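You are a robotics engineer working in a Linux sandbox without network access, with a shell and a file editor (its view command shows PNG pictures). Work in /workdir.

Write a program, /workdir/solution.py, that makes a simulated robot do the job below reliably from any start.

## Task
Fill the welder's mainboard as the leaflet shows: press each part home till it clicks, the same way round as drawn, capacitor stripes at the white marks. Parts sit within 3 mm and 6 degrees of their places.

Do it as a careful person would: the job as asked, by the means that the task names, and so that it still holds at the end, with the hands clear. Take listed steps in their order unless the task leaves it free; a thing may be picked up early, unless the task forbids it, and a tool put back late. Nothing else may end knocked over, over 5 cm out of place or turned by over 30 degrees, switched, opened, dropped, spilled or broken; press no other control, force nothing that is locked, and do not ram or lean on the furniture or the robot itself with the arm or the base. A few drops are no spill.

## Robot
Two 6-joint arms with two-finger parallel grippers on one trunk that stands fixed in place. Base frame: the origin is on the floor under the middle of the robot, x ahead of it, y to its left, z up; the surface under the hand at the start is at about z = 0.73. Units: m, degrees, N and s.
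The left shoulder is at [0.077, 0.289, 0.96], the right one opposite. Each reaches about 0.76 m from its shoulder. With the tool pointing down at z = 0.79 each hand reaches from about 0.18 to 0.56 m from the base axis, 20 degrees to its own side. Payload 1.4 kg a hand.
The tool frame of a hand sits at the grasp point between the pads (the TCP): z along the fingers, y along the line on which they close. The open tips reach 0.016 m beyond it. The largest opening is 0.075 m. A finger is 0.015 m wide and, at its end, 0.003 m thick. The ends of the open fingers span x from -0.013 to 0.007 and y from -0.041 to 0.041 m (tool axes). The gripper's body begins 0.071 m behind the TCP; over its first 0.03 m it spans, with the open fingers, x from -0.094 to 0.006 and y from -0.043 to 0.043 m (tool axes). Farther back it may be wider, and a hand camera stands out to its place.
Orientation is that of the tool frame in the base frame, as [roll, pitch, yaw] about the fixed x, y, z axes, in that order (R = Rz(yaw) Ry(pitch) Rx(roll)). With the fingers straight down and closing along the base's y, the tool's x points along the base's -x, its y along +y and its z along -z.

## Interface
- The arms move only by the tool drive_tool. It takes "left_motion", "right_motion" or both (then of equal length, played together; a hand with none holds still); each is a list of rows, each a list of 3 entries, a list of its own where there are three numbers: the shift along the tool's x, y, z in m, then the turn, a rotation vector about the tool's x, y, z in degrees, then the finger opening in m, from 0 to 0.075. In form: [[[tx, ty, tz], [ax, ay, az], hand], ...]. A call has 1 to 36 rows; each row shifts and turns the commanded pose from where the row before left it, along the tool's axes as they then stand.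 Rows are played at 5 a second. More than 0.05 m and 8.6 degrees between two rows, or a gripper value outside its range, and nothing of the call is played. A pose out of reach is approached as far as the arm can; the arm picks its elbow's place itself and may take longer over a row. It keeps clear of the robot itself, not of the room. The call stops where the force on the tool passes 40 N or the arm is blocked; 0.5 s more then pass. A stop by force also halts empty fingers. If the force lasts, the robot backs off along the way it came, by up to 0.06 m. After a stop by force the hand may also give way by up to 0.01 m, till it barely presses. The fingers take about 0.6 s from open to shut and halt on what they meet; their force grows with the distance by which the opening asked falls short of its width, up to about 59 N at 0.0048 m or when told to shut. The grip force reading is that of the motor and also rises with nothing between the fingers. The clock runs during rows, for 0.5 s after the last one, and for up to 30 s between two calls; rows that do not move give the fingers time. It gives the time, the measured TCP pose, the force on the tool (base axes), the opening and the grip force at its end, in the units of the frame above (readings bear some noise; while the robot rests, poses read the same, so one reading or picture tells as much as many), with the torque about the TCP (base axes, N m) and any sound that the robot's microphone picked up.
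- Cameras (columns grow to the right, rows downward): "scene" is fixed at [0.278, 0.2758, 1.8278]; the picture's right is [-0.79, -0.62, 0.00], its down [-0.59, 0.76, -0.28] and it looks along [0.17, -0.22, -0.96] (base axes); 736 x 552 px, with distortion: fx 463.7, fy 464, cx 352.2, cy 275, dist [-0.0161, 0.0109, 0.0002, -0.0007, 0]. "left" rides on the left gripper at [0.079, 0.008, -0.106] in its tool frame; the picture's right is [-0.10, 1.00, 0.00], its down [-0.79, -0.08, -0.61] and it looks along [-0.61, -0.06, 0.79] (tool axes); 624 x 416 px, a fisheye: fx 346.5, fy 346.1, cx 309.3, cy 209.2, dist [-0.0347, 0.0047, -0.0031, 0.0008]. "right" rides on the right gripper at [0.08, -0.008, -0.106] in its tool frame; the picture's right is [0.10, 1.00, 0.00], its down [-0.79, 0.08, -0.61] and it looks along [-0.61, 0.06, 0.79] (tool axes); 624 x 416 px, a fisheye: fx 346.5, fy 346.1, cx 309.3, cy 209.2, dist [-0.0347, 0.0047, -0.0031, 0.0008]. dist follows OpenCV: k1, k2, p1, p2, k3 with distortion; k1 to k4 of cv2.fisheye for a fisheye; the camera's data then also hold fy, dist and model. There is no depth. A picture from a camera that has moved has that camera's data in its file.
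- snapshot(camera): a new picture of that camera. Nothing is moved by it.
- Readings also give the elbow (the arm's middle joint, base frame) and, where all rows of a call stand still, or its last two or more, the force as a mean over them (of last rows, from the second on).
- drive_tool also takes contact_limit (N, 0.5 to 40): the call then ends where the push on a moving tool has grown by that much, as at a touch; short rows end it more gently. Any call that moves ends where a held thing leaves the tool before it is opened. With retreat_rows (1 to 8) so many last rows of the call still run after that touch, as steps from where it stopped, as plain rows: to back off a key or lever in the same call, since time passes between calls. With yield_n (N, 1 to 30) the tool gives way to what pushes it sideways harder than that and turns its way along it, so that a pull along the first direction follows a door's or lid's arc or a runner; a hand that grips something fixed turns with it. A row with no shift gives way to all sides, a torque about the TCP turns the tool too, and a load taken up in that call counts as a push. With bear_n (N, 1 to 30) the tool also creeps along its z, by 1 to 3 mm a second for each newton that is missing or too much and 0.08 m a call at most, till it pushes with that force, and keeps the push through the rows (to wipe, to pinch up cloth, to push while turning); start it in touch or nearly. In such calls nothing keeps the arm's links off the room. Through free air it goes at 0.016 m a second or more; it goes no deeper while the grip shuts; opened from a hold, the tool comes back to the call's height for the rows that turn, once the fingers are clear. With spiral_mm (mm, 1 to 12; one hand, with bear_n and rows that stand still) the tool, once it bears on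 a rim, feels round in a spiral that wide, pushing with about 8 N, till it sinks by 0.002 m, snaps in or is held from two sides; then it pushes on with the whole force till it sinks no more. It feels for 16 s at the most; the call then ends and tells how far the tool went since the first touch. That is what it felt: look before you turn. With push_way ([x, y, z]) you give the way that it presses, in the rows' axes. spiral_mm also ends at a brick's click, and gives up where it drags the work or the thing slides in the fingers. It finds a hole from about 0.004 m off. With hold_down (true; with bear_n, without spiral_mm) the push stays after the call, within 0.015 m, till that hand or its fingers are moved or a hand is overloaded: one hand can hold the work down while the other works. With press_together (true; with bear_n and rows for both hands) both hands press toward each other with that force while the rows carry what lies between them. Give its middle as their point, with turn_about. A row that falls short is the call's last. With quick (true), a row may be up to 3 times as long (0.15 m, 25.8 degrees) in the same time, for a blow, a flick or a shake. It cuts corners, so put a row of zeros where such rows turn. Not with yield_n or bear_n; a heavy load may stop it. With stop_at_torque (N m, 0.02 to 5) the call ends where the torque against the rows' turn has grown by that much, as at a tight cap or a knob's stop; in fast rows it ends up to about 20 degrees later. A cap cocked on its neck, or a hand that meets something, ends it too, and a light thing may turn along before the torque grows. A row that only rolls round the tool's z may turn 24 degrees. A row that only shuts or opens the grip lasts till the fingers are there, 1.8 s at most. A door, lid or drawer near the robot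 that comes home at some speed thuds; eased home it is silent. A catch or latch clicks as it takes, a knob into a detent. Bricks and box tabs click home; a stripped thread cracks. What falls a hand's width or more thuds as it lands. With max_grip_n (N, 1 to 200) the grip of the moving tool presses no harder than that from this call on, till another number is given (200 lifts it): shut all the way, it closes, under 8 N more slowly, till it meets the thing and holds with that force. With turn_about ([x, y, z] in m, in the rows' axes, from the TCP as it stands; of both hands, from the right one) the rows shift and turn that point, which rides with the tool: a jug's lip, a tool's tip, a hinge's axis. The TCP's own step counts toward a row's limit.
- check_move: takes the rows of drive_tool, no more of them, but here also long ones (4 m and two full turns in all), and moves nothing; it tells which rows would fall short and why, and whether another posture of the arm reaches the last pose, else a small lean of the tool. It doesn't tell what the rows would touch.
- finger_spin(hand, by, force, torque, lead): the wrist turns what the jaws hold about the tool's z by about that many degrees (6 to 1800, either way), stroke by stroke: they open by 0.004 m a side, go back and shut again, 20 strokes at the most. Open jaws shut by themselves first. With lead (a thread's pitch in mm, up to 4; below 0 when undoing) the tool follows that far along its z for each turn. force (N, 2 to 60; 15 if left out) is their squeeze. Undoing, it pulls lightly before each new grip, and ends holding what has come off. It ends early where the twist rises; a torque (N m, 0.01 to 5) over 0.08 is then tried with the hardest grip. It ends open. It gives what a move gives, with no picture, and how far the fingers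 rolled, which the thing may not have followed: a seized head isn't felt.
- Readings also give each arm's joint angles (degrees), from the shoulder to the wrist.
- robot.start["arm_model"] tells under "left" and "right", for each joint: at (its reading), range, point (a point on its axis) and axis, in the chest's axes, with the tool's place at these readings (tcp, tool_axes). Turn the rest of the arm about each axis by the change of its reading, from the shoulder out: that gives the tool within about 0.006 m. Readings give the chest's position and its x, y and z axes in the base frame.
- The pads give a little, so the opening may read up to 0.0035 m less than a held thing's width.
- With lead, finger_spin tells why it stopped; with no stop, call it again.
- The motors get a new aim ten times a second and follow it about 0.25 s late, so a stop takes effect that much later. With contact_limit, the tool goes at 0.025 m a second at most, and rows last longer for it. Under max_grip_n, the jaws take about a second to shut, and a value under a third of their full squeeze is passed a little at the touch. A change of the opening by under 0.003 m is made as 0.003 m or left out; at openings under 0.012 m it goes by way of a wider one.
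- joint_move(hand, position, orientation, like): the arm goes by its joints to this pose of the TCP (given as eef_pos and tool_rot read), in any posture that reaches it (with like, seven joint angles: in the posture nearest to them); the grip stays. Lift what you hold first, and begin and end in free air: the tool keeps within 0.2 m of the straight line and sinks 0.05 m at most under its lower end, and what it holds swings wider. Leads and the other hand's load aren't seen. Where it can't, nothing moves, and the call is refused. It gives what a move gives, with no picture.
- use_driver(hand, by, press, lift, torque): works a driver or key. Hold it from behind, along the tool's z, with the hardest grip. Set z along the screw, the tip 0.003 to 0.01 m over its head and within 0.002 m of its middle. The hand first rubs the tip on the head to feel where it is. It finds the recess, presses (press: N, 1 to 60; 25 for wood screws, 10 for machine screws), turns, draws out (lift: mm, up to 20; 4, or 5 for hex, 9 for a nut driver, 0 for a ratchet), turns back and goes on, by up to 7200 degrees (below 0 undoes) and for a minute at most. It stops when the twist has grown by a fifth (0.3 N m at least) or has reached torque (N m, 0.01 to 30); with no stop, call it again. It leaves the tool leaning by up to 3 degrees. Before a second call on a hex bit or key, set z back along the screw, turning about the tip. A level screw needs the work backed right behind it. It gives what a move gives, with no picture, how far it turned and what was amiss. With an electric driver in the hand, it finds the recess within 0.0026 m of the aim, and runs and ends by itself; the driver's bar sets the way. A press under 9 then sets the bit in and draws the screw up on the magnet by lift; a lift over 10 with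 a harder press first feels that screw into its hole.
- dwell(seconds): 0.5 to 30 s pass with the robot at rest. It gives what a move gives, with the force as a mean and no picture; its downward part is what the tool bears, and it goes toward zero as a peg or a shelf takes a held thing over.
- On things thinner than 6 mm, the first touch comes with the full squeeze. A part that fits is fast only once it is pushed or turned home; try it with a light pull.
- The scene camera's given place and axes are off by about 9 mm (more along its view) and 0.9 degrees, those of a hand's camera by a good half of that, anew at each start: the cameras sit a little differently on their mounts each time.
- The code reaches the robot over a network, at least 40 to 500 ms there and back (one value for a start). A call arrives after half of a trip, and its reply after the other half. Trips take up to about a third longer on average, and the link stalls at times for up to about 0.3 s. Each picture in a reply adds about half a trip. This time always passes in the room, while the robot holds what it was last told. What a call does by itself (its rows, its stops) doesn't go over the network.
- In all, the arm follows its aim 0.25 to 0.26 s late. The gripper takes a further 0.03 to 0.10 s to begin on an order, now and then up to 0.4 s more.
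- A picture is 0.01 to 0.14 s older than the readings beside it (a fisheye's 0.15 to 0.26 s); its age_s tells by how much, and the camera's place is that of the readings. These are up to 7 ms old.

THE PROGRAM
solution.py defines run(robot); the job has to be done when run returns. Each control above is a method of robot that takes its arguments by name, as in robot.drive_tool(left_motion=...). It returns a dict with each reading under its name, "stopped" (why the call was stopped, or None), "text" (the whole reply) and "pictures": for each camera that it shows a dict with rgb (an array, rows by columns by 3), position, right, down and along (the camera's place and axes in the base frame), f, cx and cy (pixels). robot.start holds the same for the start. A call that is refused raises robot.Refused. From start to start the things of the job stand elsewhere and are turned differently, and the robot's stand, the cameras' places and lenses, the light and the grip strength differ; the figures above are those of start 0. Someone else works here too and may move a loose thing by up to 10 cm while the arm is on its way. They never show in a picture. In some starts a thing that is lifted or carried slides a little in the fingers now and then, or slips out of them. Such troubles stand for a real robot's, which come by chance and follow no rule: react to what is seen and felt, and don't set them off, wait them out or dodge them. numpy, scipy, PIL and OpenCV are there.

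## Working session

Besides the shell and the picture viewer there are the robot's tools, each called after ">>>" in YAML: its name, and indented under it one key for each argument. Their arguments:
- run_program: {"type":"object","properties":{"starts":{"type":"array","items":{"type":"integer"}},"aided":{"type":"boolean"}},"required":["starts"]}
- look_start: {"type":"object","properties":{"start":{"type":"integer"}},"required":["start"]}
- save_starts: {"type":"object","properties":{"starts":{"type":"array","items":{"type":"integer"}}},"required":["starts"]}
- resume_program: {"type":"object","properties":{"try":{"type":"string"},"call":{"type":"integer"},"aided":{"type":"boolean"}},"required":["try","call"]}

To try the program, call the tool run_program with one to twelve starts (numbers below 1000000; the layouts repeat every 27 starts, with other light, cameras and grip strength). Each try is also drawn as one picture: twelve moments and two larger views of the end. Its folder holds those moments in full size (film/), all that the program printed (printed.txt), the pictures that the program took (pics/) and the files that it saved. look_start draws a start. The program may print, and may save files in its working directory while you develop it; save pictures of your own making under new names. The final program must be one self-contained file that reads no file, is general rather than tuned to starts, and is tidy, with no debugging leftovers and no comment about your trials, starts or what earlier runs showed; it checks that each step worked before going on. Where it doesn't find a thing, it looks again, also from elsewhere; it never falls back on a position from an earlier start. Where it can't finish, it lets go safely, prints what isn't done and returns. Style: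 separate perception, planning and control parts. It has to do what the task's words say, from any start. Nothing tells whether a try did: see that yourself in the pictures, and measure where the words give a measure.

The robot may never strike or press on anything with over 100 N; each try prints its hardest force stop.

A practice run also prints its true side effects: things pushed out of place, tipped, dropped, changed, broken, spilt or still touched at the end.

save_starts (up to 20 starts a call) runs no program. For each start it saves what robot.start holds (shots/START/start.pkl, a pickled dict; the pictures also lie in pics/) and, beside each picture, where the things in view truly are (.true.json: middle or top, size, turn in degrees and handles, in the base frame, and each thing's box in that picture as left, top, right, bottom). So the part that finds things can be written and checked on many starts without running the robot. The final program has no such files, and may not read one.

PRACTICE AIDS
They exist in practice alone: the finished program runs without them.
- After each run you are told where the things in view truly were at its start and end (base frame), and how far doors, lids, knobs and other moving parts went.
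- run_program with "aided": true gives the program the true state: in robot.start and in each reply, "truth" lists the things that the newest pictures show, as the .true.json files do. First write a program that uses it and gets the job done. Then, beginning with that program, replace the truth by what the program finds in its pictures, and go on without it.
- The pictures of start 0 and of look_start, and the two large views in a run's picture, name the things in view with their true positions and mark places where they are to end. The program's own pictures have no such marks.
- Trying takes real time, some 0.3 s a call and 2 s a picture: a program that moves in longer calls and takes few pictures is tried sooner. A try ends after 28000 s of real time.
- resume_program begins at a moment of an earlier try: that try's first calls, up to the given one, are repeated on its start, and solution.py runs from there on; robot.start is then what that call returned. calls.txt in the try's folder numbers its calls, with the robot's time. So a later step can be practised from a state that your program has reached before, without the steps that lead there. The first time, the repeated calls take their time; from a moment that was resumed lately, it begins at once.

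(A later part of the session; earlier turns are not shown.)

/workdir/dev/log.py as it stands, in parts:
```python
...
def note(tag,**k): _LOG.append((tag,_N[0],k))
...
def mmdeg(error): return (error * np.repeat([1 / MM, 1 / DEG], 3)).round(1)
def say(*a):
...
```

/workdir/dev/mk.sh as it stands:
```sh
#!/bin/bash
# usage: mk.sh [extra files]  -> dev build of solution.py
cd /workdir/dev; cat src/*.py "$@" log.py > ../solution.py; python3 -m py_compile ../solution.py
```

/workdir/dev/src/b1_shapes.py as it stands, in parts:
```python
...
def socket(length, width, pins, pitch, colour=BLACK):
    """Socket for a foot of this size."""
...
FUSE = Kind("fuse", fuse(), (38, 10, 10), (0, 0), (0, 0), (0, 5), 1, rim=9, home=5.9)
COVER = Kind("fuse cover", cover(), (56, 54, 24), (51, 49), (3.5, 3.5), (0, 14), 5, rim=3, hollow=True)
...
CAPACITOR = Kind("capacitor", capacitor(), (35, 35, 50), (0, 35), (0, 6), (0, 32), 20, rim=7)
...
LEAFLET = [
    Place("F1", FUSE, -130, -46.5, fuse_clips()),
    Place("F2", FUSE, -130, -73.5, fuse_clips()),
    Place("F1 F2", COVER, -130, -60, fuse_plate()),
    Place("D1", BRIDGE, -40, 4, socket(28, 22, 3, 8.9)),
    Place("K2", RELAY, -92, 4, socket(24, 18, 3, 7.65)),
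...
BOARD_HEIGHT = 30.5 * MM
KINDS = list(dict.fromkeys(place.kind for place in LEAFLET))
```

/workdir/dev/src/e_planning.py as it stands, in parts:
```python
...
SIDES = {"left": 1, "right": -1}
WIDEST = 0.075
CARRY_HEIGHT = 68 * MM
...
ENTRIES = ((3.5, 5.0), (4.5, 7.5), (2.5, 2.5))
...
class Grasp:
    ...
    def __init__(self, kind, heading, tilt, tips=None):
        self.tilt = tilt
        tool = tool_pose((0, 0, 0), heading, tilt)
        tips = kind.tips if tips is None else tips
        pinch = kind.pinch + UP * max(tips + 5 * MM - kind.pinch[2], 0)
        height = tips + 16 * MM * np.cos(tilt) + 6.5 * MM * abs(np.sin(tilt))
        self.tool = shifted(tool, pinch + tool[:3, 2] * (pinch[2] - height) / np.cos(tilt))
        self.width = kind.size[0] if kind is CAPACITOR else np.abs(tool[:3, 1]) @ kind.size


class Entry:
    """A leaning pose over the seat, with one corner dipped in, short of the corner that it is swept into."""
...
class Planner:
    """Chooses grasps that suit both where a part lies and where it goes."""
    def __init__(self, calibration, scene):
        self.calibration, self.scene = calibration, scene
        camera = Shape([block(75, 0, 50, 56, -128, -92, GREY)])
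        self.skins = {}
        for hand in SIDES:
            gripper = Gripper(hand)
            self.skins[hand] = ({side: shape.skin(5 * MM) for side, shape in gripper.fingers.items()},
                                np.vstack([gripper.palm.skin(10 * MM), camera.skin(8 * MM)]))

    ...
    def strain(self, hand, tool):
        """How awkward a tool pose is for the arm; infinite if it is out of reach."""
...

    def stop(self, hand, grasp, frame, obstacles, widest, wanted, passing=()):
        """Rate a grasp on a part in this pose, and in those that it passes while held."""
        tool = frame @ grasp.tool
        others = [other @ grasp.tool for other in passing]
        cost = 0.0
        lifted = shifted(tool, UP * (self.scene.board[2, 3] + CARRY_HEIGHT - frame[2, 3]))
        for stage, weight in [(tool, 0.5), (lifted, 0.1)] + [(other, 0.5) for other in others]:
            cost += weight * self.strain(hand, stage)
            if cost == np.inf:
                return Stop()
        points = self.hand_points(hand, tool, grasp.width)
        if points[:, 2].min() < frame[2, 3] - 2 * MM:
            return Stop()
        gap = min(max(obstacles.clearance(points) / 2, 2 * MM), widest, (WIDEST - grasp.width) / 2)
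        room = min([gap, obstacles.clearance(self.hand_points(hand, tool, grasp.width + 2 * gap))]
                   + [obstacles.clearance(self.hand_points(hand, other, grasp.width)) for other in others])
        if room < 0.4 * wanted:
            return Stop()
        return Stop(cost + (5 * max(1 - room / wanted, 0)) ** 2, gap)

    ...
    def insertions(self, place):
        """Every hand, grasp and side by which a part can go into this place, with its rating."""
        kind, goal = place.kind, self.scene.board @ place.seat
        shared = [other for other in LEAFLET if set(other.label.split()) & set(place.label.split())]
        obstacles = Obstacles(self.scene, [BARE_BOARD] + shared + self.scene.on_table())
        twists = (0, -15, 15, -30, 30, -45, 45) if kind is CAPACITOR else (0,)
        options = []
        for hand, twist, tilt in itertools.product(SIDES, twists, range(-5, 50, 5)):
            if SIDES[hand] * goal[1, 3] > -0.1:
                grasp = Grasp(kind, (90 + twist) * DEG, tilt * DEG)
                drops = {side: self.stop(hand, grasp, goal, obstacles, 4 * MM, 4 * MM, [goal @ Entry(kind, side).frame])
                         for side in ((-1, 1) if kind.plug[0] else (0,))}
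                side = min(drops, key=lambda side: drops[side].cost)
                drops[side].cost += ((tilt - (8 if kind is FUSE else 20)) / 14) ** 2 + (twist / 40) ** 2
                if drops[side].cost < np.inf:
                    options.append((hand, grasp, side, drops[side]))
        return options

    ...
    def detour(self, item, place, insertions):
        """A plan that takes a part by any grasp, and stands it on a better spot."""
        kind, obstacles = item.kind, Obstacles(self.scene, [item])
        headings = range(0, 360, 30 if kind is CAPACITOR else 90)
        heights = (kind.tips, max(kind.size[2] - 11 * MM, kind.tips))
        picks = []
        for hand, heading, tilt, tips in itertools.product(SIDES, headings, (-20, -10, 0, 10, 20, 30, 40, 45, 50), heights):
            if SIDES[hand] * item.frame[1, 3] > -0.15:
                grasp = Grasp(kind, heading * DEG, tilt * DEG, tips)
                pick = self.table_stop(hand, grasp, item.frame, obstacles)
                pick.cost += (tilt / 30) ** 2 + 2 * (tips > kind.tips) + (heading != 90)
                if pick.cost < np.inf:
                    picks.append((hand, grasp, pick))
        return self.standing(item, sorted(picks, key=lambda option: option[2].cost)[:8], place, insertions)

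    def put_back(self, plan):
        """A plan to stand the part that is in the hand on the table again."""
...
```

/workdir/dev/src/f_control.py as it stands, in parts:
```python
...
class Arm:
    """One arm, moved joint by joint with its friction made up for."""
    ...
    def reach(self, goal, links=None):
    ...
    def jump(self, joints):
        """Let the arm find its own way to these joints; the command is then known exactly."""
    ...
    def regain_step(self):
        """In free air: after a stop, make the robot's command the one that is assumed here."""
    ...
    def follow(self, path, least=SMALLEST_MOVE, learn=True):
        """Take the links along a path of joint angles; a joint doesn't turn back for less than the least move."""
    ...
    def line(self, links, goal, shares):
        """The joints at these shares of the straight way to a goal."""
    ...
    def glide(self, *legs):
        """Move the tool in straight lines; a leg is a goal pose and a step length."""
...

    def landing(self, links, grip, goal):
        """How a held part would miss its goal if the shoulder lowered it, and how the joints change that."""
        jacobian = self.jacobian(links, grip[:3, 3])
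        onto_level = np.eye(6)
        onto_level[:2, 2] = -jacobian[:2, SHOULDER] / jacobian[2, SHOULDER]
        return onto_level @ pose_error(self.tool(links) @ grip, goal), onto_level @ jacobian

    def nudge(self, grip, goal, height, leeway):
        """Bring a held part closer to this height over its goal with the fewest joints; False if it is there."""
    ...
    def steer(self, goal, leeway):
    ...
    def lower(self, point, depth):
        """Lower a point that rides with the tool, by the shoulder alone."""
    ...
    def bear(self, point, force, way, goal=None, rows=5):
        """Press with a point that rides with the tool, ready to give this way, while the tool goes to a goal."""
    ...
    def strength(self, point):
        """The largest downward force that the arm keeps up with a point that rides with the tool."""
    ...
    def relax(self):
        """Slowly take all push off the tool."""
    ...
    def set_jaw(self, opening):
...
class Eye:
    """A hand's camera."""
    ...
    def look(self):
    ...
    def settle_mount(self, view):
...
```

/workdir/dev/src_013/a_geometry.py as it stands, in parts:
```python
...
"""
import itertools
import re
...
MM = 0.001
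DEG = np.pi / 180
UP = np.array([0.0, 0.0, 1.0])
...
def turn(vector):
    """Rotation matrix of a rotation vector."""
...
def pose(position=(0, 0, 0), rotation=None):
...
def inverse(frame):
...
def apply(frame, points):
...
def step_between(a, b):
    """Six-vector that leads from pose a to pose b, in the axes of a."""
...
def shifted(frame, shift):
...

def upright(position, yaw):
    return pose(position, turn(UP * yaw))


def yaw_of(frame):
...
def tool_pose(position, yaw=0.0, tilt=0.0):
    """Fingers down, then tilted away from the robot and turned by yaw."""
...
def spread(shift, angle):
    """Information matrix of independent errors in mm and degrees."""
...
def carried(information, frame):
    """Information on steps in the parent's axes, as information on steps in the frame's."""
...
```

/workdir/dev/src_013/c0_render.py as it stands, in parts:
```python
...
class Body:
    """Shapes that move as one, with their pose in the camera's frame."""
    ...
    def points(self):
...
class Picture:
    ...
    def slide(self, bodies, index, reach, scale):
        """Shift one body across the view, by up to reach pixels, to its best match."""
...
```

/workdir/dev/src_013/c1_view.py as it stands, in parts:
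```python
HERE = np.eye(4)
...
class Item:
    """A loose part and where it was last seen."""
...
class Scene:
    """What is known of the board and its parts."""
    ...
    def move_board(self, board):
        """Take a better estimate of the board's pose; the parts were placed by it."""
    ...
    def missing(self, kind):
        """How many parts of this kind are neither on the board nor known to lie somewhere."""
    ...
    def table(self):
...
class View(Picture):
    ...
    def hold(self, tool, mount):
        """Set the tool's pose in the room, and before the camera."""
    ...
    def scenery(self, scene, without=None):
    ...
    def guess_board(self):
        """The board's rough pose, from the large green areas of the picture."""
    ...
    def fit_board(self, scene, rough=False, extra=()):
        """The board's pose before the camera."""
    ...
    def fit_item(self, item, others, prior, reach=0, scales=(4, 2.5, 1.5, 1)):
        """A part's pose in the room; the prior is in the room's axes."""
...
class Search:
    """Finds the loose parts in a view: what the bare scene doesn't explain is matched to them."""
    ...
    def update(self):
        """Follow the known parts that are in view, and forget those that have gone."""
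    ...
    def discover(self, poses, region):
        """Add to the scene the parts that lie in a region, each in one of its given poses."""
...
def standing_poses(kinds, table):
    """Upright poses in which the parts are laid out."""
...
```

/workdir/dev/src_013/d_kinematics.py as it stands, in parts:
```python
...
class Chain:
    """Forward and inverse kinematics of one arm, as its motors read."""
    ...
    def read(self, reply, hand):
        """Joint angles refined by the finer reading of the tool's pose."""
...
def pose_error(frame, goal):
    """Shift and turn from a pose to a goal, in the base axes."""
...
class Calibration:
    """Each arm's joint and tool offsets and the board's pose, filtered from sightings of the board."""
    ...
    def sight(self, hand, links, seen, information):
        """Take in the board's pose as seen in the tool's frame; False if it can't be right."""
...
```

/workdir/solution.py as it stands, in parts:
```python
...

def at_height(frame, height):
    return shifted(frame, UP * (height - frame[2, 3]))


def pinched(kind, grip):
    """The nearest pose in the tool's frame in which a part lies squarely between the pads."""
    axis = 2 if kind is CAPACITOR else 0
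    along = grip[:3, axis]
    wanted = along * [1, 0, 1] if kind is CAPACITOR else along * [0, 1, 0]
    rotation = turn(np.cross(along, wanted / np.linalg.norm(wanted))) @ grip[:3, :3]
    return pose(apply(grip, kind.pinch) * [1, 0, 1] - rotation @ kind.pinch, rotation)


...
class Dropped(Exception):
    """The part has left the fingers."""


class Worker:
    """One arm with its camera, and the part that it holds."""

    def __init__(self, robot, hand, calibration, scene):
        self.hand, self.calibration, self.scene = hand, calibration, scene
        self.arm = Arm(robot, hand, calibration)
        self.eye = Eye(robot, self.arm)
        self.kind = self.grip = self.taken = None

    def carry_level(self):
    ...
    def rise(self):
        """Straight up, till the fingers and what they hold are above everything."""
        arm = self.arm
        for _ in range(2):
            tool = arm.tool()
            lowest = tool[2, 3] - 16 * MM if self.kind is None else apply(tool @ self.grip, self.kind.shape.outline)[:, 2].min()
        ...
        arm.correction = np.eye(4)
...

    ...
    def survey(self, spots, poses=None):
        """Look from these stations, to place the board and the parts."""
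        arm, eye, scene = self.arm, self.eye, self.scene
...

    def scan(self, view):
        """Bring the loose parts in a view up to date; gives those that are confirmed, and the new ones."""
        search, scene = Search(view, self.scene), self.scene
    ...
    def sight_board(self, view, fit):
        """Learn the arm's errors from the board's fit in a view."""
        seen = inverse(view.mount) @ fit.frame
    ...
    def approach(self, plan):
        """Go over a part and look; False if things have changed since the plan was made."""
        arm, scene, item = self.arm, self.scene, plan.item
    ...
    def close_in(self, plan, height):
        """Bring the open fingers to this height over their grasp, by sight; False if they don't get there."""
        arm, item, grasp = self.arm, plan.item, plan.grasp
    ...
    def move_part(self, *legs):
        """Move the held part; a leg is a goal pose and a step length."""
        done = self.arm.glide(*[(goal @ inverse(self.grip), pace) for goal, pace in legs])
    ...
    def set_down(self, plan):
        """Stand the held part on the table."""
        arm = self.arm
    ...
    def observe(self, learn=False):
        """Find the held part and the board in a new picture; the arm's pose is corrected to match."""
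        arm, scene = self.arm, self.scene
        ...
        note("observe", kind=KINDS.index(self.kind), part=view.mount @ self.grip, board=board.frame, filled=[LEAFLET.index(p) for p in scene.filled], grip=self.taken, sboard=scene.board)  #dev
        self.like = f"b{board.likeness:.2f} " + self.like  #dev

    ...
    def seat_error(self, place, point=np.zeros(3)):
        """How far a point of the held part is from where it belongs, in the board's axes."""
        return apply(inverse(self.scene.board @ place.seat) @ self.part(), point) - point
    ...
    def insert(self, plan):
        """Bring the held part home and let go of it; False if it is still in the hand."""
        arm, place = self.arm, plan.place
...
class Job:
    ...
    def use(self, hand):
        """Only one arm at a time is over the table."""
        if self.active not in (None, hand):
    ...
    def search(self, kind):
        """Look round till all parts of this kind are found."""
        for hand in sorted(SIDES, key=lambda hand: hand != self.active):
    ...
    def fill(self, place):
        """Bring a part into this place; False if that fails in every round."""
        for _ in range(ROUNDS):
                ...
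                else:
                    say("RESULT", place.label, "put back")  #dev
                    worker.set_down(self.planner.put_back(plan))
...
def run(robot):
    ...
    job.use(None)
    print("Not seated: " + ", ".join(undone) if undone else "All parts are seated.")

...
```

```bash
cd /workdir/dev; python3 - <<'E'
def sub(f,a,b,n=1):
    s=open(f).read(); assert s.count(a)>=1,(f,a); open(f,'w').write(s.replace(a,b) if n==0 else s.replace(a,b,n))
f='src/e_planning.py'
sub(f,'''        self.tilt = tilt
        tool = tool_pose((0, 0, 0), heading, tilt)
        tips = kind.tips if tips is None else tips
''','''        tips = kind.tips if tips is None else tips
        self.tilt, self.tips = tilt, tips
        tool = tool_pose((0, 0, 0), heading, tilt)
''')
sub(f,'''        self.calibration, self.scene = calibration, scene
        camera =''','''        self.calibration, self.scene = calibration, scene
        self.failed = []
        camera =''')
sub(f,'''    def stop(self, hand, grasp''','''    def doubt(self, hand, grasp):
        """What has failed on this part makes the same grasp, and the same hand, dearer."""
        return sum(1.5 + 1.5 * np.allclose(plan.grasp.tool, grasp.tool) for plan in self.failed if plan.hand == hand)

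    def lookout(self, plan):
        """A pose over a part from which the hand's camera sees it well."""
        pick = at_height(plan.item.frame @ plan.grasp.tool, self.scene.table() + 85 * MM)
        pick = pick @ pose(rotation=turn([0, max(plan.grasp.tilt - 25 * DEG, 0), 0]))
        outward = (pick[:3, 3] - self.calibration.chains[plan.hand].points[0]) * [1, 1, 0]
        options = {back: shifted(pick, -back * MM * outward / np.linalg.norm(outward)) for back in (0, 20, 40, 60)}
        return options[min(options, key=lambda back: self.strain(plan.hand, options[back]) + back / 10)]

    def stop(self, hand, grasp''')
sub(f,"** 2 + (twist / 40) ** 2\n","** 2 + (twist / 40) ** 2\n                drops[side].cost += self.doubt(hand, grasp)\n")
sub(f,"+ (heading != 90)\n","+ (heading != 90) + self.doubt(hand, grasp)\n")
f='src/a_geometry.py'
sub(f,'''def upright(position''','''def at_height(frame, height):
    return shifted(frame, UP * (height - frame[2, 3]))


def turned(frame, point, vector):
    """The frame turned about one of its points; the rotation vector is in the parent's axes."""
    centre, rotation = apply(frame, point), turn(vector) @ frame[:3, :3]
    return pose(centre - rotation @ point, rotation)


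def upright(position''')
f='src/f_control.py'
sub(f,'''    def landing(self''','''    def creep(self, goal):
        """Go slowly toward a pose that the tool may not get to."""
        rows = int(np.linalg.norm(goal[:3, 3] - self.tool()[:3, 3]) / (2.5 * MM)) + 2
        self.follow(self.line(self.links, goal, np.arange(1, rows + 1) / rows), learn=False)

    def landing(self''')
E
cat > src/g_job.py <<'E'


# --------------------------------------------------------------------- Job

TRAVEL, APPROACH, CREEP = 35 * MM, 12 * MM, 4 * MM
# Tool poses on the left side, as x, y, z, yaw and tilt.
PARKED = (0.32, 0.46, 0.96, 0, 0)
BOARD_VIEWS = ((0.36, 0.2, 0.96, -22, 14), (0.5, 0.1, 0.92, 0, 15))
TABLE_VIEWS = ((0.5, 0.3, 0.94, 0, 8), (0.49, 0.47, 0.94, 0, 8), (0.33, 0.46, 0.95, 0, 0), (0.34, 0.27, 0.95, 0, 0))
OTHER_VIEWS = ((0.33, 0.08, 0.95, 0, 0), (0.46, 0.05, 0.94, 0, 5), (0.43, 0.2, 0.95, -25, 8), (0.42, 0.38, 0.96, 25, 5))
AIM_LEEWAY = np.array([1.2 * MM, 1.2 * MM, 2.5 * MM, 1.3 * DEG, 1.3 * DEG, 0.6 * DEG])
GRASP_LEEWAY = np.array([1.8 * MM, 1.8 * MM, 1.3 * MM, 2 * DEG, 2 * DEG, 2 * DEG])
# How far from its corner, along and across, a part may seem to be when it is truly there.
CORNER_LEEWAY = np.array([2.5, 5.0]) * MM
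# Newtons down and toward the corner, and degrees of pitch, as a part is pressed home.
PRESSES = ((13, 1, 0), (19, 0, 0), (25, 0, 0), (25, 0, -4), (28, 0, 8), (30, 0, -4))
ROUNDS = 8


def station(hand, view):
    x, y, z, yaw, tilt = view
    return tool_pose((x, SIDES[hand] * y, z), SIDES[hand] * yaw * DEG, tilt * DEG)


def pinched(kind, grip):
    """The nearest pose in the tool's frame in which a part lies squarely between the pads."""
    axis = 2 if kind is CAPACITOR else 0
    along = grip[:3, axis]
    wanted = along * [1, 0, 1] if kind is CAPACITOR else along * [0, 1, 0]
    rotation = turn(np.cross(along, wanted / np.linalg.norm(wanted))) @ grip[:3, :3]
    return pose(apply(grip, kind.pinch) * [1, 0, 1] - rotation @ kind.pinch, rotation)


def grip_prior(kind, grip, slide, sink, pitch):
    """How far a held part may slide between the pads, sink, and pitch about them."""
    closing, up = np.eye(3)[1], grip[:3, 2]
    frame = pose(apply(grip, kind.pinch), np.c_[np.cross(closing, up), closing, up])
    return carried(spread((slide, 0.7, sink), (1, pitch, 5 if kind is CAPACITOR else 1)), inverse(frame) @ grip)


class Dropped(Exception):
    """The part has left the fingers."""


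class Worker:
    """One arm with its camera, and the part that it holds."""

    def __init__(self, robot, planner, hand):
        self.hand, self.planner, self.calibration, self.scene = hand, planner, planner.calibration, planner.scene
        self.arm = Arm(robot, hand, self.calibration)
        self.eye = Eye(robot, self.arm)
        self.kind = self.grip = self.taken = None
        self.like = ""  #dev

    def carry_level(self):
        return self.scene.table() + BOARD_HEIGHT + CARRY_HEIGHT

    def rise(self):
        """Straight up, till the fingers and what they hold are above everything."""
        arm = self.arm
        for _ in range(3):
            tool = arm.tool()
            lowest = tool[2, 3] - 16 * MM if self.kind is None else apply(tool @ self.grip, self.kind.shape.outline)[:, 2].min()
            if lowest < self.carry_level() - 10 * MM:
                with contextlib.suppress(Halted):
                    arm.glide((shifted(tool, UP * (self.carry_level() - lowest)), APPROACH))
        arm.correction = np.eye(4)
        arm.regain_step()

    def travel(self, spot):
        """Go to a station; False if the arm is stopped on the way."""
        self.rise()
        try:
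            self.arm.glide((station(self.hand, spot), TRAVEL))
        except Halted:
            return False
        return True

    def survey(self, spots):
        """Look from these stations, to place the board and the parts."""
        arm, eye, scene = self.arm, self.eye, self.scene
        self.rise()
        arm.jaw = 0
        for spot in filter(self.travel, spots):
            view = eye.look()
            if spot == BOARD_VIEWS[0]:
                eye.settle_mount(view)
                view.hold(arm.tool(), eye.mount)
            if scene.board is None:
                scene.board = view.guess_board()
            if scene.board is not None:
                self.sight_board(view, view.fit_board(scene, rough=True))
                if spot not in BOARD_VIEWS:
                    self.scan(view)

    def scan(self, view):
        """Bring the loose parts in a view up to date; gives those that are confirmed, and the new ones."""
        search, scene = Search(view, self.scene), self.scene
        confirmed = search.update()
        return confirmed, search.discover(standing_poses(KINDS, scene.table()), search.on_mat)

    def sight_board(self, view, fit):
        """Learn the arm's errors from the board's fit in a view."""
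        seen = inverse(view.mount) @ fit.frame
        if fit.likeness > 0.55 and self.calibration.sight(self.hand, self.arm.links, seen, fit.information):
            self.scene.move_board(self.calibration.board)
            view.hold(self.arm.tool(), view.mount)

    def approach(self, plan):
        """Go over a part and look; False if things have changed since the plan was made."""
        arm, scene, item = self.arm, self.scene, plan.item
        self.rise()
        arm.jaw = WIDEST
        lookout = self.planner.lookout(plan)
        arm.glide((at_height(lookout, self.carry_level() + 16 * MM), TRAVEL), (lookout, APPROACH))
        view = self.eye.look()
        self.sight_board(view, view.fit_board(scene))
        before = item.frame
        confirmed, new = self.scan(view)
        say("look", item in confirmed, [(i.kind.name, i.frame[:3, 3].round(3)) for i in new], mmdeg(pose_error(before, item.frame)), round(float(item.likeness), 2))  #dev
        return (item in confirmed and np.linalg.norm(item.frame[:3, 3] - before[:3, 3]) < 12 * MM
                and all(np.linalg.norm(other.centre() - item.centre()) > 0.12 for other in new))

    def close_in(self, plan, height):
        """Bring the open fingers to this height over their grasp, by sight; False if they don't get there."""
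        arm, item, grasp = self.arm, plan.item, plan.grasp
        item.frame = upright(item.frame[:3, 3], yaw_of(item.frame))
        goal = shifted(item.frame @ grasp.tool, UP * height)
        arm.glide((shifted(goal, UP * 4 * MM), 8 * MM))
        flat = grasp.tips < 3 * MM
        if flat and not height:
            # The fingers end at the table, so a light touch tells its height.
            arm.creep(shifted(goal, -6 * MM * UP))
            item.frame = at_height(item.frame, arm.tool()[2, 3] - grasp.tool[2, 3] + grasp.tips)
        view = self.eye.look()
        prior = spread((3, 3, 0.3 if flat else 2), (0.5, 0.5, 2))
        fit = view.fit_item(item, view.scenery(self.scene, item), prior, reach=14)
        note("down", kind=KINDS.index(item.kind), frame=fit.frame, height=height)  #dev
        say("down", mmdeg(pose_error(arm.tool(), goal)), mmdeg(pose_error(item.frame, fit.frame)), round(float(fit.likeness), 2))  #dev
        if fit.likeness < 0.4:
            return False
        item.frame = upright(fit.frame[:3, 3], yaw_of(fit.frame))
        goal = shifted(item.frame @ grasp.tool, UP * height)
        for _ in range(4):
            if not arm.steer(goal, GRASP_LEEWAY * [1, 1, 6 if height else 1, 1, 1, 1]):
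                break
        return np.linalg.norm(pose_error(arm.tool(), goal)[:2 if height else 3]) < 5 * MM

    def pick(self, plan):
        """Take hold of a part that the hand has approached; False if the fingers don't get it."""
        arm, item, grasp = self.arm, plan.item, plan.grasp
        opening = grasp.width + 2 * plan.pick.gap
        arm.jaw = min(opening, WIDEST)
        above = item.kind.size[2] + 22 * MM - grasp.tool[2, 3]
        if not (self.close_in(plan, above) and self.close_in(plan, 0)):
            return False
        grip = inverse(arm.tool()) @ item.frame
        arm.set_jaw(0)
        say("shut", round(arm.opening / MM, 1), mmdeg(pose_error(arm.tool(), item.frame @ grasp.tool)))  #dev
        if not (grasp.width - 5 * MM if plan.place else 2 * MM) < arm.opening < grasp.width + 3 * MM:
            arm.set_jaw(opening)
            return False
        self.scene.loose.remove(item)
        arm.sounds.clear()
        self.kind = item.kind
        self.grip = self.taken = pinched(item.kind, grip) if plan.place else grip
        note("taken", kind=KINDS.index(item.kind), taken=self.taken)  #dev
        return True

    def clicked(self):
        return self.arm.sounds[-1:] == ["snap"]

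    def check_hold(self):
        if self.arm.opening < 2 * MM:
            raise Dropped

    def move_part(self, *legs):
        """Move the held part; a leg is a goal pose and a step length."""
        self.arm.glide(*[(goal @ inverse(self.grip), pace) for goal, pace in legs])
        self.check_hold()

    def part(self):
        return self.arm.tool() @ self.grip

    def carry(self, goal):
        self.rise()
        self.check_hold()
        self.move_part((at_height(goal, self.carry_level()), TRAVEL))

    def let_go(self, opening):
        with contextlib.suppress(Halted):
            self.arm.set_jaw(opening)
        self.kind = self.grip = self.taken = None
        self.rise()

    def set_down(self, plan):
        """Stand the held part on the table."""
        arm = self.arm
        self.carry(plan.spot)
        with contextlib.suppress(Halted):
            self.move_part((shifted(plan.spot, UP * 12 * MM), APPROACH))
            for _ in range(2):
                arm.steer(shifted(plan.spot, UP * 10 * MM) @ inverse(self.grip), 1.5 * GRASP_LEEWAY)
            arm.creep(shifted(plan.spot, -3 * MM * UP) @ inverse(self.grip))
            arm.bear(self.grip[:3, 3], -4 * UP, -UP, rows=3)
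            arm.relax()
        part = self.part()
        self.scene.loose.append(Item(self.kind, upright((*part[:2, 3], self.scene.table()), yaw_of(part))))
        self.let_go(plan.grasp.width + 2 * plan.drop.gap)

    def observe(self, learn=False):
        """Find the held part and the board in a new picture; the arm's pose is corrected to match."""
        arm, scene = self.arm, self.scene
        self.check_hold()
        view = self.eye.look()
        board = view.fit_board(scene, extra=[Body([(self.kind.shape, HERE)], view.mount @ self.grip)])
        if board.likeness > 0.35:
            arm.correction = np.eye(4)
            if learn:
                self.sight_board(view, board)
            arm.correction = scene.board @ inverse(board.frame) @ view.mount @ inverse(arm.tool())
        view.hold(arm.tool(), view.mount)
        self.find_held(view)
        note("observe", kind=KINDS.index(self.kind), part=view.mount @ self.grip, board=board.frame, filled=[LEAFLET.index(p) for p in scene.filled], grip=self.taken, sboard=scene.board)  #dev
        self.like = f"b{board.likeness:.2f} " + self.like  #dev

    def find_held(self, view):
        """Where the part sits between the fingers: as it was taken, unless another pose matches much better."""
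        kind, others = self.kind, view.scenery(self.scene)

        def fitted(grip, leeway, reach=0):
            bodies = [Body([(kind.shape, HERE)], view.mount @ grip)] + others
            if reach:
                view.slide(bodies, 0, reach, 3)
            return view.fit(bodies, 0, grip_prior(kind, grip, *leeway), (5, 4, 2.5, 1.5, 1, 1), view.mount @ grip)

        fit = fitted(self.taken, (0.2, 3, 0.03))
        self.like = f"p{fit.likeness:.2f} {step_between(self.taken, inverse(view.mount) @ fit.frame)[2] / MM:.1f}"  #dev
        if fit.likeness < 0.7:
            pitches = (0,) if kind is FUSE else (-25, 0, 25)
            slid = max((fitted(turned(self.taken, kind.pinch, [0, pitch * DEG, 0]), (5, 8, 0.03 if kind is FUSE else 10), 30)
                        for pitch in pitches), key=lambda fit: fit.likeness)
            self.like += f" free{slid.likeness:.2f} {mmdeg(step_between(self.taken, inverse(view.mount) @ slid.frame))[1:4]}"  #dev
            if slid.likeness > max(fit.likeness + 0.15, 0.65):
                fit, self.taken = slid, pinched(kind, inverse(view.mount) @ slid.frame)
                self.like += " SLIP"  #dev
        self.grip = inverse(view.mount) @ fit.frame

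    def seat_error(self, place, point=np.zeros(3)):
        """How far a point of the held part is from where it belongs, in the board's axes."""
        return apply(inverse(self.scene.board @ place.seat) @ self.part(), point) - point

    def report(self, tag, place, entry):  #dev
        say(tag.ljust(6), (self.seat_error(place, entry.corner) / MM).round(1), (step_between(self.scene.board @ place.seat, self.part())[3:] / DEG).round(1), self.like, "SNAP" * self.clicked(), f"F{self.arm.reply[self.hand + '_force'][2]}" * (tag[0] == "F"))  #dev
        self.like = ""  #dev

    def touch_down(self, place, entry):
        """Set the part's low corner down inside the socket."""
        arm, goal = self.arm, self.scene.board @ place.seat @ entry.frame
        for height, pace in ((20 * MM, APPROACH), (8 * MM, CREEP)):
            self.move_part((shifted(goal, UP * height + [2 * MM, 0, 0]), pace))
            self.observe()
            self.report("hover", place, entry)  #dev
        for _ in range(5):
            if not arm.nudge(self.grip, goal, 5 * MM, AIM_LEEWAY):
                break
        self.report("aim", place, entry)  #dev
        corner = apply(self.grip, entry.corner)
        arm.lower(corner, self.part()[2, 3] - goal[2, 3] + 2 * MM)
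        arm.bear(corner, -2.5 * UP, -UP, rows=2)
        self.report("touch", place, entry)  #dev

    def sweep(self, place, entry):
        """Slide the part's low corner along both walls into the socket's corner; False if it isn't there."""
        arm, seat = self.arm, self.scene.board @ place.seat
        ways = [seat[:3, axis] * entry.sweep[axis] for axis in (1, 0) if entry.sweep[axis]]
        if not ways or self.clicked():
            return True
        for force in (4, 6.5):
            for way in ways:
                goal = shifted(arm.tool(), way * (way @ seat[:3, :3] @ entry.short))
                push = force * way + 1.5 * (sum(ways) - way) * (way is not ways[0]) - 2.5 * UP
                arm.bear(apply(self.grip, entry.corner), push, way - 0.5 * UP, goal)
            self.observe()
            self.report("sweep", place, entry)  #dev
            beyond = (self.seat_error(place, entry.corner) * entry.sweep)[:2] / CORNER_LEEWAY
            if beyond.min() > -0.7 or beyond.max() > 1:
                break
        return beyond.max() < 1 and beyond.min() > -1.5

    def press(self, place, entry):
        """Right the part in its corner and press it home, harder and harder and at last rocking, till it clicks."""
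        arm, seat, foot = self.arm, self.scene.board @ place.seat, self.grip[:3, 3]
        aside = seat[:3, :3] @ entry.sweep
        righted = turned(self.part(), entry.corner, pose_error(self.part(), seat)[3:])
        arm.bear(foot, -6 * UP + 2.5 * aside, -UP, righted @ inverse(self.grip), rows=8)
        self.report("F6", place, entry)  #dev
        for force, share, pitch in PRESSES:
            if self.clicked() or np.abs(self.seat_error(place)[:2]).max() > (7 + 0.4 * force) * MM:
                break
            force = min(force, arm.strength(foot) * (1.3 if pitch > 0 else 1))
            rocked = turned(arm.tool(), foot, seat[:3, 0] * pitch * DEG)
            arm.bear(foot, -force * UP + share * aside, -UP, rocked if pitch else None)
            self.report(f"F{force:.0f}", place, entry)  #dev
        arm.relax()

    def seat(self, place, entry):
        """One try at a socket; a part that springs out again is pressed once more."""
        with contextlib.suppress(Halted):
            self.touch_down(place, entry)
            if self.sweep(place, entry):
                self.press(place, entry)
        with contextlib.suppress(Halted):
            if self.arm.sounds[-2:] == ["snap", "pop"]:
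                self.press(place, entry)
        return self.clicked()

    def insert(self, plan):
        """Bring the held part home and let go of it; False if it is still in the hand."""
        place = plan.place
        self.carry(self.scene.board @ place.seat)
        self.observe(learn=True)
        for attempt in range(len(ENTRIES)):
            if self.seat(place, Entry(place.kind, plan.side, attempt)):
                say("RESULT", place.label, attempt)  #dev
                self.scene.filled.append(place)
                self.let_go(plan.grasp.width + 2 * plan.drop.gap)
                if self.clicked():
                    return True
                self.scene.filled.remove(place)
                raise Dropped
            self.observe()  #dev
            self.report("end", place, Entry(place.kind, plan.side, attempt))  #dev
            self.rise()
            self.observe()
        return False


class Job:
    def __init__(self, robot):
        self.scene = Scene()
        self.planner = Planner(Calibration({hand: Chain(robot.start, hand) for hand in SIDES}), self.scene)
        self.workers = {hand: Worker(robot, self.planner, hand) for hand in SIDES}
        self.active = None

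    def use(self, hand):
        """Only one arm at a time is over the table."""
        if self.active not in (None, hand):
            self.workers[self.active].travel(PARKED)
        self.active = hand
        return self.workers.get(hand)

    def begin(self):
        for hand, worker in self.workers.items():
            worker.arm.jump(worker.arm.reach(station(hand, PARKED))[0])
        for hand in reversed(SIDES):
            self.use(hand).survey(BOARD_VIEWS + TABLE_VIEWS)
        say("missing", {kind.name: self.scene.missing(kind) for kind in KINDS if self.scene.missing(kind)})  #dev
        note("layout", board=self.scene.board, loose=[(KINDS.index(i.kind), i.frame) for i in self.scene.loose])  #dev

    def search(self, kind):
        """Look round till all parts of this kind are found."""
        for hand in sorted(SIDES, key=lambda hand: hand != self.active):
            for spot in TABLE_VIEWS + OTHER_VIEWS:
                self.use(hand).survey([spot])
                if self.scene.missing(kind) <= 0:
                    return

    def carry_out(self, plan):
        """Follow a plan; True if it ends with the part home."""
        worker = self.use(plan.hand)
        if not worker.approach(plan):
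            return False
        self.planner.failed.append(plan)
        if not worker.pick(plan):
            return False
        if plan.place is None:
            self.planner.failed.pop()
            worker.set_down(plan)
        elif worker.insert(plan):
            return True
        else:
            say("RESULT", plan.place.label, "put back")  #dev
            worker.set_down(self.planner.put_back(plan))
        return False

    def fill(self, place):
        """Bring a part into this place; False if that fails in every round."""
        self.planner.failed.clear()
        if place.kind is COVER and self.scene.filled != LEAFLET[:LEAFLET.index(place)]:
            return False
        for _ in range(ROUNDS):
            if self.scene.missing(place.kind) > 0:
                say("search")  #dev
                self.search(place.kind)
            plan = self.planner.plan(place)
            if plan is None:
                say("RESULT", place.label, "no plan")  #dev
                return False
            say("PLAN", place.label, plan.hand, "tilt", round(plan.grasp.tilt / DEG), "side", plan.side, "cost", round(plan.cost, 1), plan.item.frame[:3, 3].round(3), "DETOUR" * (plan.place is None))  #dev
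            try:
                if self.carry_out(plan):
                    return True
            except (Dropped, Halted) as trouble:
                say("RESULT", place.label, type(trouble).__name__)  #dev
                worker = self.workers[plan.hand]
                if worker.kind and worker.arm.opening > 2 * MM:
                    with contextlib.suppress(Dropped, Halted):
                        worker.set_down(self.planner.put_back(plan) if plan.place else plan)
                worker.let_go(max(worker.arm.jaw, WIDEST / 2))
        return False


def run(robot):
    job = Job(robot)
    job.begin()
    undone = [place.label for place in LEAFLET if not job.fill(place)]
    job.use(None)
    print("Not seated: " + ", ".join(undone) if undone else "All parts are seated.")
E
sed -i 's/^import itertools/import contextlib\nimport itertools/' src/a_geometry.py
cat > dv.py <<'E'


ROUNDS = 4
_fill = Job.fill
def _limited(self, place):
    if _N[0] > 1150:
        return False
    return _fill(self, place)
Job.fill = _limited
E
./mk.sh dv.py; export OMP_NUM_THREADS=1; rm -f /tmp/say.txt; time python3 fake.py 0; cut -c1-150 /tmp/say.txt | head -120
```

```text
Not seated: F1, F2, F1 F2, D1, K2, K1, X1, X2, C5, C6, Q1, Q2, G1, G2, L1, T1, C4, C3, C2, C1
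cpu 230 F1:put:back F1:put:back F1:put:back F1:put:back F2:put:back F2:put:back F2:put:back F2:put:back D1:put:back D1:put:back D1:put:back D1:put:back K2:put:back K2:put:back K2:put:back K2:put:back K1:put:back K1:put:back K1:put:back K1:put:back
  29 missing {}
  29 PLAN F1 left tilt 10 side 0 cost 0.0 [0.464 0.322 0.728] 
  31 look True [] [-0.2 -1.1 -0.5 -0.  -0.1 -0.2] 1.0
  33 down [ 0.  -0.1 -4.  -0.  -0.   0. ] [-0.4  2.6  0.  -0.  -0.   0.2] 1.0
  37 down [ 0.   0.2  6.1  0.   0.  -0. ] [ 2.9 -4.4  2.  -0.4  0.4 -0.9] 0.97
  39 shut 37.0 [-0.1  0.1 -0.1  0.   0.7 -0. ]
  44 hover  [ 0.1  2.1 23.1] [ 0.   0.  -0.1] b1.00 p0.98 -1.8  
  46 hover  [-0.  2. 11.] [ 0.   0.1 -0. ] b1.00 p0.98 -1.9  
  47 aim    [1.7 1.5 8. ] [-0.1 -0.  -0.2]   
  49 touch  [ 1.3 -1.6 -1.2] [-1.1  0.1 -0.2]   
  50 F6     [-0.2 -1.7 -2.4] [-1.3  0.1 -0.1]   F0
  51 F13    [ 2.5 -2.  -1.2] [-1.1  0.2 -0.4]   F0
  52 F19    [-0.2 -1.  -1.2] [-1.1  0.1 -0. ]   F0
  53 F25    [ 2.5 -2.1 -1.2] [-1.1  0.1 -0.4]   F0
  54 F25    [ 2.2 -1.9 -1.2] [-1.   0.2 -0.3]   F0
  55 F28    [-0.1 -1.5 -2. ] [-1.2  0.1 -0.1]   F0
  56 F27    [ 2.2 -1.9 -1.2] [-1.   0.2 -0.3]   F0
  58 end    [ 0.2 -0.9 -1.4] [-1.1  0.3  0.1] b0.99 p0.98 -2.1  
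  62 hover  [-0.6  1.7 22. ] [-0.1  0.3 -0.1] b1.00 p0.98 -1.8  
  64 hover  [ 1.   1.8 11.1] [-0.1 -0.2 -0.1] b1.00 p0.98 -1.8  
  65 aim    [0.5 2.2 8.2] [-0.1 -0.  -0.1]   
  67 touch  [-0.9 -0.6 -1.2] [-0.9  0.4 -0. ]   
  68 F6     [-0.4 -1.4 -2.3] [-1.1  0.5 -0.1]   F0
  69 F13    [-1.9 -0.3 -1.2] [-0.9  0.4  0.1]   F0
  70 F19    [ 0.4 -1.1 -1.2] [-0.9  0.4 -0.2]   F0
  71 F25    [-2.3 -0.1 -1.2] [-0.9  0.4  0.1]   F0
  72 F25    [ 0.2 -1.  -1.2] [-0.9  0.5 -0.1]   F0
  73 F28    [-2.1 -0.6 -2. ] [-1.1  0.3  0.1]   F0
  74 F27    [ 0.2 -1.  -1.2] [-0.9  0.5 -0.1]   F0
  76 end    [-1.1 -0.2 -1.3] [-0.9  0.7  0. ] b0.99 p0.98 -2.1  
  80 hover  [-0.2  1.6 22. ] [-0.1  0.2 -0.1] b1.00 p0.98 -1.8  
  82 hover  [-0.2  2.1 11. ] [ 0.   0.2 -0. ] b1.00 p0.98 -1.9  
  83 aim    [0.6 1.9 8.1] [-0.1 -0.  -0.1]   
  85 touch  [ 0.  -1.2 -1.1] [-1.   0.1 -0.1]   
  86 F6     [-1.4 -1.2 -2.3] [-1.2  0.1  0. ]   F0
  87 F13    [ 1.2 -1.6 -1.1] [-1.   0.2 -0.3]   F0
  88 F19    [-1.5 -0.6 -1.1] [-1.   0.1  0.1]   F0
  89 F25    [ 1.3 -1.6 -1.1] [-1.   0.1 -0.3]   F0
  90 F25    [ 1.  -1.5 -1.1] [-1.   0.2 -0.1]   F0
  91 F28    [-1.3 -1.1 -2. ] [-1.2  0.1  0. ]   F0
  92 F27    [ 1.  -1.5 -1.1] [-1.   0.2 -0.1]   F0
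  94 end    [-0.2 -0.8 -1.4] [-1.1  0.4  0.1] b0.99 p0.98 -2.1  
  96 RESULT F1 put back
 104 PLAN F1 left tilt 5 side 0 cost 1.5 [0.438 0.32  0.73 ] 
 106 look True [] [-2.7 -1.9 -2.   0.1 -0.1  0.2] 1.0
 108 down [-0.   0.3 -4.   0.1  0.   0. ] [-0.3  2.4 -0.   0.1 -0.  -0.1] 1.0
 112 down [ 0.  -1.3  6.  -0.   0.  -0.1] [ 2.8 -2.5  1.7 -0.4  0.2 -0.6] 0.97
 114 shut 37.0 [ 0.1 -0.2  0.  -0.1  0.6 -0.1]
 119 hover  [-0.2  2.1 23.2] [-0.  -0.   0.2] b1.00 p0.99 -0.7  
 121 hover  [-0.2  2.2 11.2] [-0.   0.   0.2] b1.00 p0.99 -0.7  
 122 aim    [0.5 2.2 8.2] [-0.2 -0.2  0.1]   
 124 touch  [ 0.  -0.9 -0.3] [-1.1 -0.  -0.1]   
 125 F6     [-1.3 -1.  -1.5] [-1.3 -0.1  0. ]   F0
 126 F13    [ 1.5 -1.4 -0.3] [-1.1 -0.1 -0.3]   F0
 127 F19    [-1.2 -0.5 -0.3] [-1.1 -0.1  0.1]   F0
 128 F25    [ 1.7 -1.5 -0.3] [-1.1 -0.1 -0.3]   F0
 129 F25    [ 1.  -1.3 -0.3] [-1.   0.1 -0.2]   F0
 130 F28    [-1.3 -1.  -1.4] [-1.3 -0.1  0. ]   F0
 131 F27    [ 1.1 -1.3 -0.3] [-1.1  0.1 -0.2]   F0
 133 end    [-0.  -0.7 -0.5] [-1.1  0.1 -0.1] b1.00 p0.99 -0.9  
 137 hover  [-0.5  1.6 22. ] [-0.1  0.1  0.2] b1.00 p0.99 -0.7  
 139 hover  [-0.3  2.2 11.1] [0.  0.  0.2] b1.00 p0.99 -0.7  
 140 aim    [0.6 2.1 8.1] [-0.2 -0.2  0. ]   
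 142 touch  [-0.1 -1.  -0.3] [-1.1 -0.  -0.1]   
 143 F6     [-1.4 -1.1 -1.4] [-1.3 -0.1  0. ]   F0
 144 F13    [ 1.4 -1.5 -0.3] [-1.1 -0.1 -0.3]   F0
 145 F19    [-1.3 -0.5 -0.3] [-1.1 -0.1  0.1]   F0
 146 F25    [ 1.6 -1.6 -0.3] [-1.1 -0.1 -0.3]   F0
 147 F25    [ 1.  -1.3 -0.3] [-1.1  0.1 -0.2]   F0
 148 F28    [-1.4 -1.1 -1.4] [-1.3 -0.1  0. ]   F0
 149 F27    [ 1.  -1.3 -0.3] [-1.1  0.1 -0.2]   F0
 151 end    [-0.1 -0.8 -0.4] [-1.1  0.1 -0.1] b1.00 p0.99 -0.9  
 155 hover  [-0.6  1.6 22. ] [-0.1  0.1  0.2] b1.00 p0.99 -0.7  
 157 hover  [-0.3  2.2 11.1] [0.  0.  0.2] b1.00 p0.99 -0.7  
 158 aim    [0.8 2.  8.2] [-0.2 -0.2  0. ]   
 160 touch  [-0.1 -1.  -0.3] [-1.1 -0.  -0.1]   
 161 F6     [-1.4 -1.1 -1.5] [-1.3 -0.1  0. ]   F0
 162 F13    [ 1.4 -1.5 -0.3] [-1.1 -0.1 -0.3]   F0
 163 F19    [-1.2 -0.6 -0.3] [-1.1 -0.1  0.1]   F0
 164 F25    [ 1.6 -1.6 -0.3] [-1.1 -0.1 -0.3]   F0
 165 F25    [ 1.  -1.3 -0.3] [-1.   0.1 -0.2]   F0
 166 F28    [-1.4 -1.1 -1.4] [-1.3 -0.1  0. ]   F0
 167 F27    [ 1.  -1.4 -0.3] [-1.   0.1 -0.2]   F0
 169 end    [ 0.1 -0.9 -0.5] [-1.1  0.  -0.1] b1.00 p0.99 -0.9  
 171 RESULT F1 put back
 179 PLAN F1 left tilt 15 side 0 cost 3.2 [0.439 0.32  0.731] 
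 181 look True [] [-1.3 -1.7 -2.   0.2 -0.   0.4] 1.0
 183 down [-0.  0. -4. -0.  0.  0.] [-0.3  1.8  0.   0.2  0.  -0.3] 1.0
 186 down [-0.   0.2  6.1  0.  -0.   0.1] [ 3.4 -2.5  2.1 -0.4  0.3 -1.5] 0.97
 188 shut 37.0 [ 0.1  0.3 -0.  -0.2  0.8 -0. ]
 193 hover  [ 0.2  1.9 23.3] [-0.  -0.2  0.2] b1.00 p0.99 -0.9  
 195 hover  [-0.2  2.2 11. ] [0.  0.1 0.2] b1.00 p0.99 -1.0  
 196 aim    [1.5 1.8 8.2] [-0.2 -0.2 -0.1]   
 198 touch  [ 1.1 -1.4 -0.5] [-1.1  0.1 -0.3]   
 199 F6     [-0.4 -1.4 -1.5] [-1.3  0.  -0.2]   F0
 200 F13    [ 2.1 -1.8 -0.5] [-1.1  0.1 -0.4]   F0
 201 F19    [-0.6 -0.8 -0.5] [-1.1  0.1 -0.1]   F0
 202 F25    [ 2.1 -1.8 -0.5] [-1.1  0.1 -0.4]   F0
 203 F25    [ 2.  -1.7 -0.5] [-1.1  0.2 -0.3]   F0
 204 F28    [-0.3 -1.2 -1. ] [-1.2  0.  -0.2]   F0
 205 F27    [ 2.  -1.7 -0.5] [-1.1  0.2 -0.3]   F0
 207 end    [ 0.  -0.9 -0.6] [-1.2  0.3  0. ] b0.99 p0.99 -1.2  
 211 hover  [-0.4  1.6 22. ] [-0.1 -0.  -0.1] b1.00 p0.99 -1.0  
 213 hover  [-0.2  2.1 11.2] [-0.   0.1 -0.1] b1.00 p0.99 -1.0  
 214 aim    [0.5 2.3 8.1] [-0.2 -0.1  0. ]   
 216 touch  [-0.2 -0.8 -0.5] [-1.1  0.1  0.1]   
 217 F6     [-1.4 -0.9 -1.5] [-1.3  0.   0.2]   F0
 218 F13    [ 1.  -1.3 -0.5] [-1.1  0.1 -0.1]   F0
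 219 F19    [-1.7 -0.3 -0.5] [-1.1  0.1  0.3]   F0
 220 F25    [ 1.  -1.3 -0.5] [-1.1  0.2 -0.1]   F0
 221 F25    [ 0.9 -1.2 -0.5] [-1.1  0.2 -0. ]   F0
 222 F28    [-1.4 -0.7 -0.9] [-1.2  0.   0.1]   F0
 223 F27    [ 0.9 -1.2 -0.5] [-1.1  0.2 -0. ]   F0
 225 end    [ 0.2 -0.7 -0.5] [-1.1  0.3  0.3] b0.99 p0.99 -1.1  
 229 hover  [-0.4  1.6 22. ] [-0.1  0.   0.1] b1.00 p0.99 -1.0  
 231 hover  [-0.3  2.1 11.1] [0.  0.1 0.2] b1.00 p0.99 -1.0  
 232 aim    [0.7 2.  8.1] [-0.2 -0.1  0. ]   
 234 touch  [-0.1 -1.1 -0.4] [-1.1  0.1 -0.1]   
 235 F6     [-1.5 -1.1 -1.5] [-1.3  0.1  0. ]   F0
 236 F13    [ 1.  -1.5 -0.4] [-1.1  0.1 -0.3]   F0
real	3m54.454s
user	3m49.644s
sys	0m1.657s
```

```bash
grep -A22 -m1 "PLAN D1" /tmp/say.txt | cut -c1-150; grep -c . /tmp/say.txt; grep "!!\|Halted\|Dropped" /tmp/say.txt | head
```

```text
 625 PLAN D1 left tilt 25 side -1 cost 0.1 [0.46  0.388 0.73 ] 
 627 look True [] [-0.2  0.7 -0.4 -0.  -0.  -0. ] 1.0
 629 down [-0.   0.1 -4.   0.  -0.  -0.1] [ 0.1 -0.2 -0.2  0.  -0.1 -0. ] 1.0
 631 down [ 0.  -0.  -4.   0.   0.  -0.1] [-0.  -0.2 -0.1 -0.  -0.1 -0.1] 1.0
 633 shut 33.0 [ 0.3 -1.2  0.1  0.1 -0.1 -0.2]
 638 hover  [ 1.4 -1.8 24.1] [-7.1 -4.7  0.1] b1.00 p1.00 -0.3  
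 640 hover  [ 5.7 -4.2 12.1] [-6.9 -4.2 -0.4] b0.99 p1.00 -0.3  
 641 aim    [ 4.8 -3.7  9.1] [-6.8 -3.8 -0. ]   
 643 touch  [ 5.  -6.1  2.4] [-7.3 -3.5 -0. ]   
 646 sweep  [-6.8 14.8  3.1] [-4.  -3.8  0.9] b1.00 p1.00 -0.3  
 647 end    [-6.8 14.8  3. ] [-4.  -3.8  0.9] b1.00 p1.00 -0.3  
 651 hover  [ 8.2 -7.8 22.6] [-7.2 -4.6 -0.4] b1.00 p1.00 -0.3  
 653 hover  [ 0.7 -3.6 12. ] [-6.9 -4.4  0.5] b0.99 p1.00 -0.3  
 654 aim    [ 5.1 -5.8  9. ] [-7.  -4.3  0. ]   
 656 touch  [ 7.  -9.1  2.3] [-7.5 -3.9 -0.3]   
 659 sweep  [ 3.7 14.1  2.8] [-3.5 -5.2  0.2] b1.00 p1.00 -0.3  
 660 end    [ 3.7 14.1  2.8] [-3.5 -5.2  0.2] b1.00 p1.00 -0.3  
 664 hover  [ 6.1 -2.8 22.7] [-7.2 -4.5 -0.6] b0.99 p1.00 -0.3  
 666 hover  [-1.5  1.5 12.1] [-6.9 -4.3  0.3] b0.99 p1.00 -0.2  
 667 aim    [ 3.1 -0.8  9.1] [-7.  -4.2  0. ]   
 669 touch  [ 5.  -4.1  2.3] [-7.5 -3.9 -0.2]   
 672 sweep  [-21.8   0.5  -1. ] [-6.8 -1.4  1.4] b1.00 p1.00 -0.3  
 673 end    [-21.8   0.5  -1.1] [-6.8 -1.4  1.4] b1.00 p1.00 -0.3  
628
```

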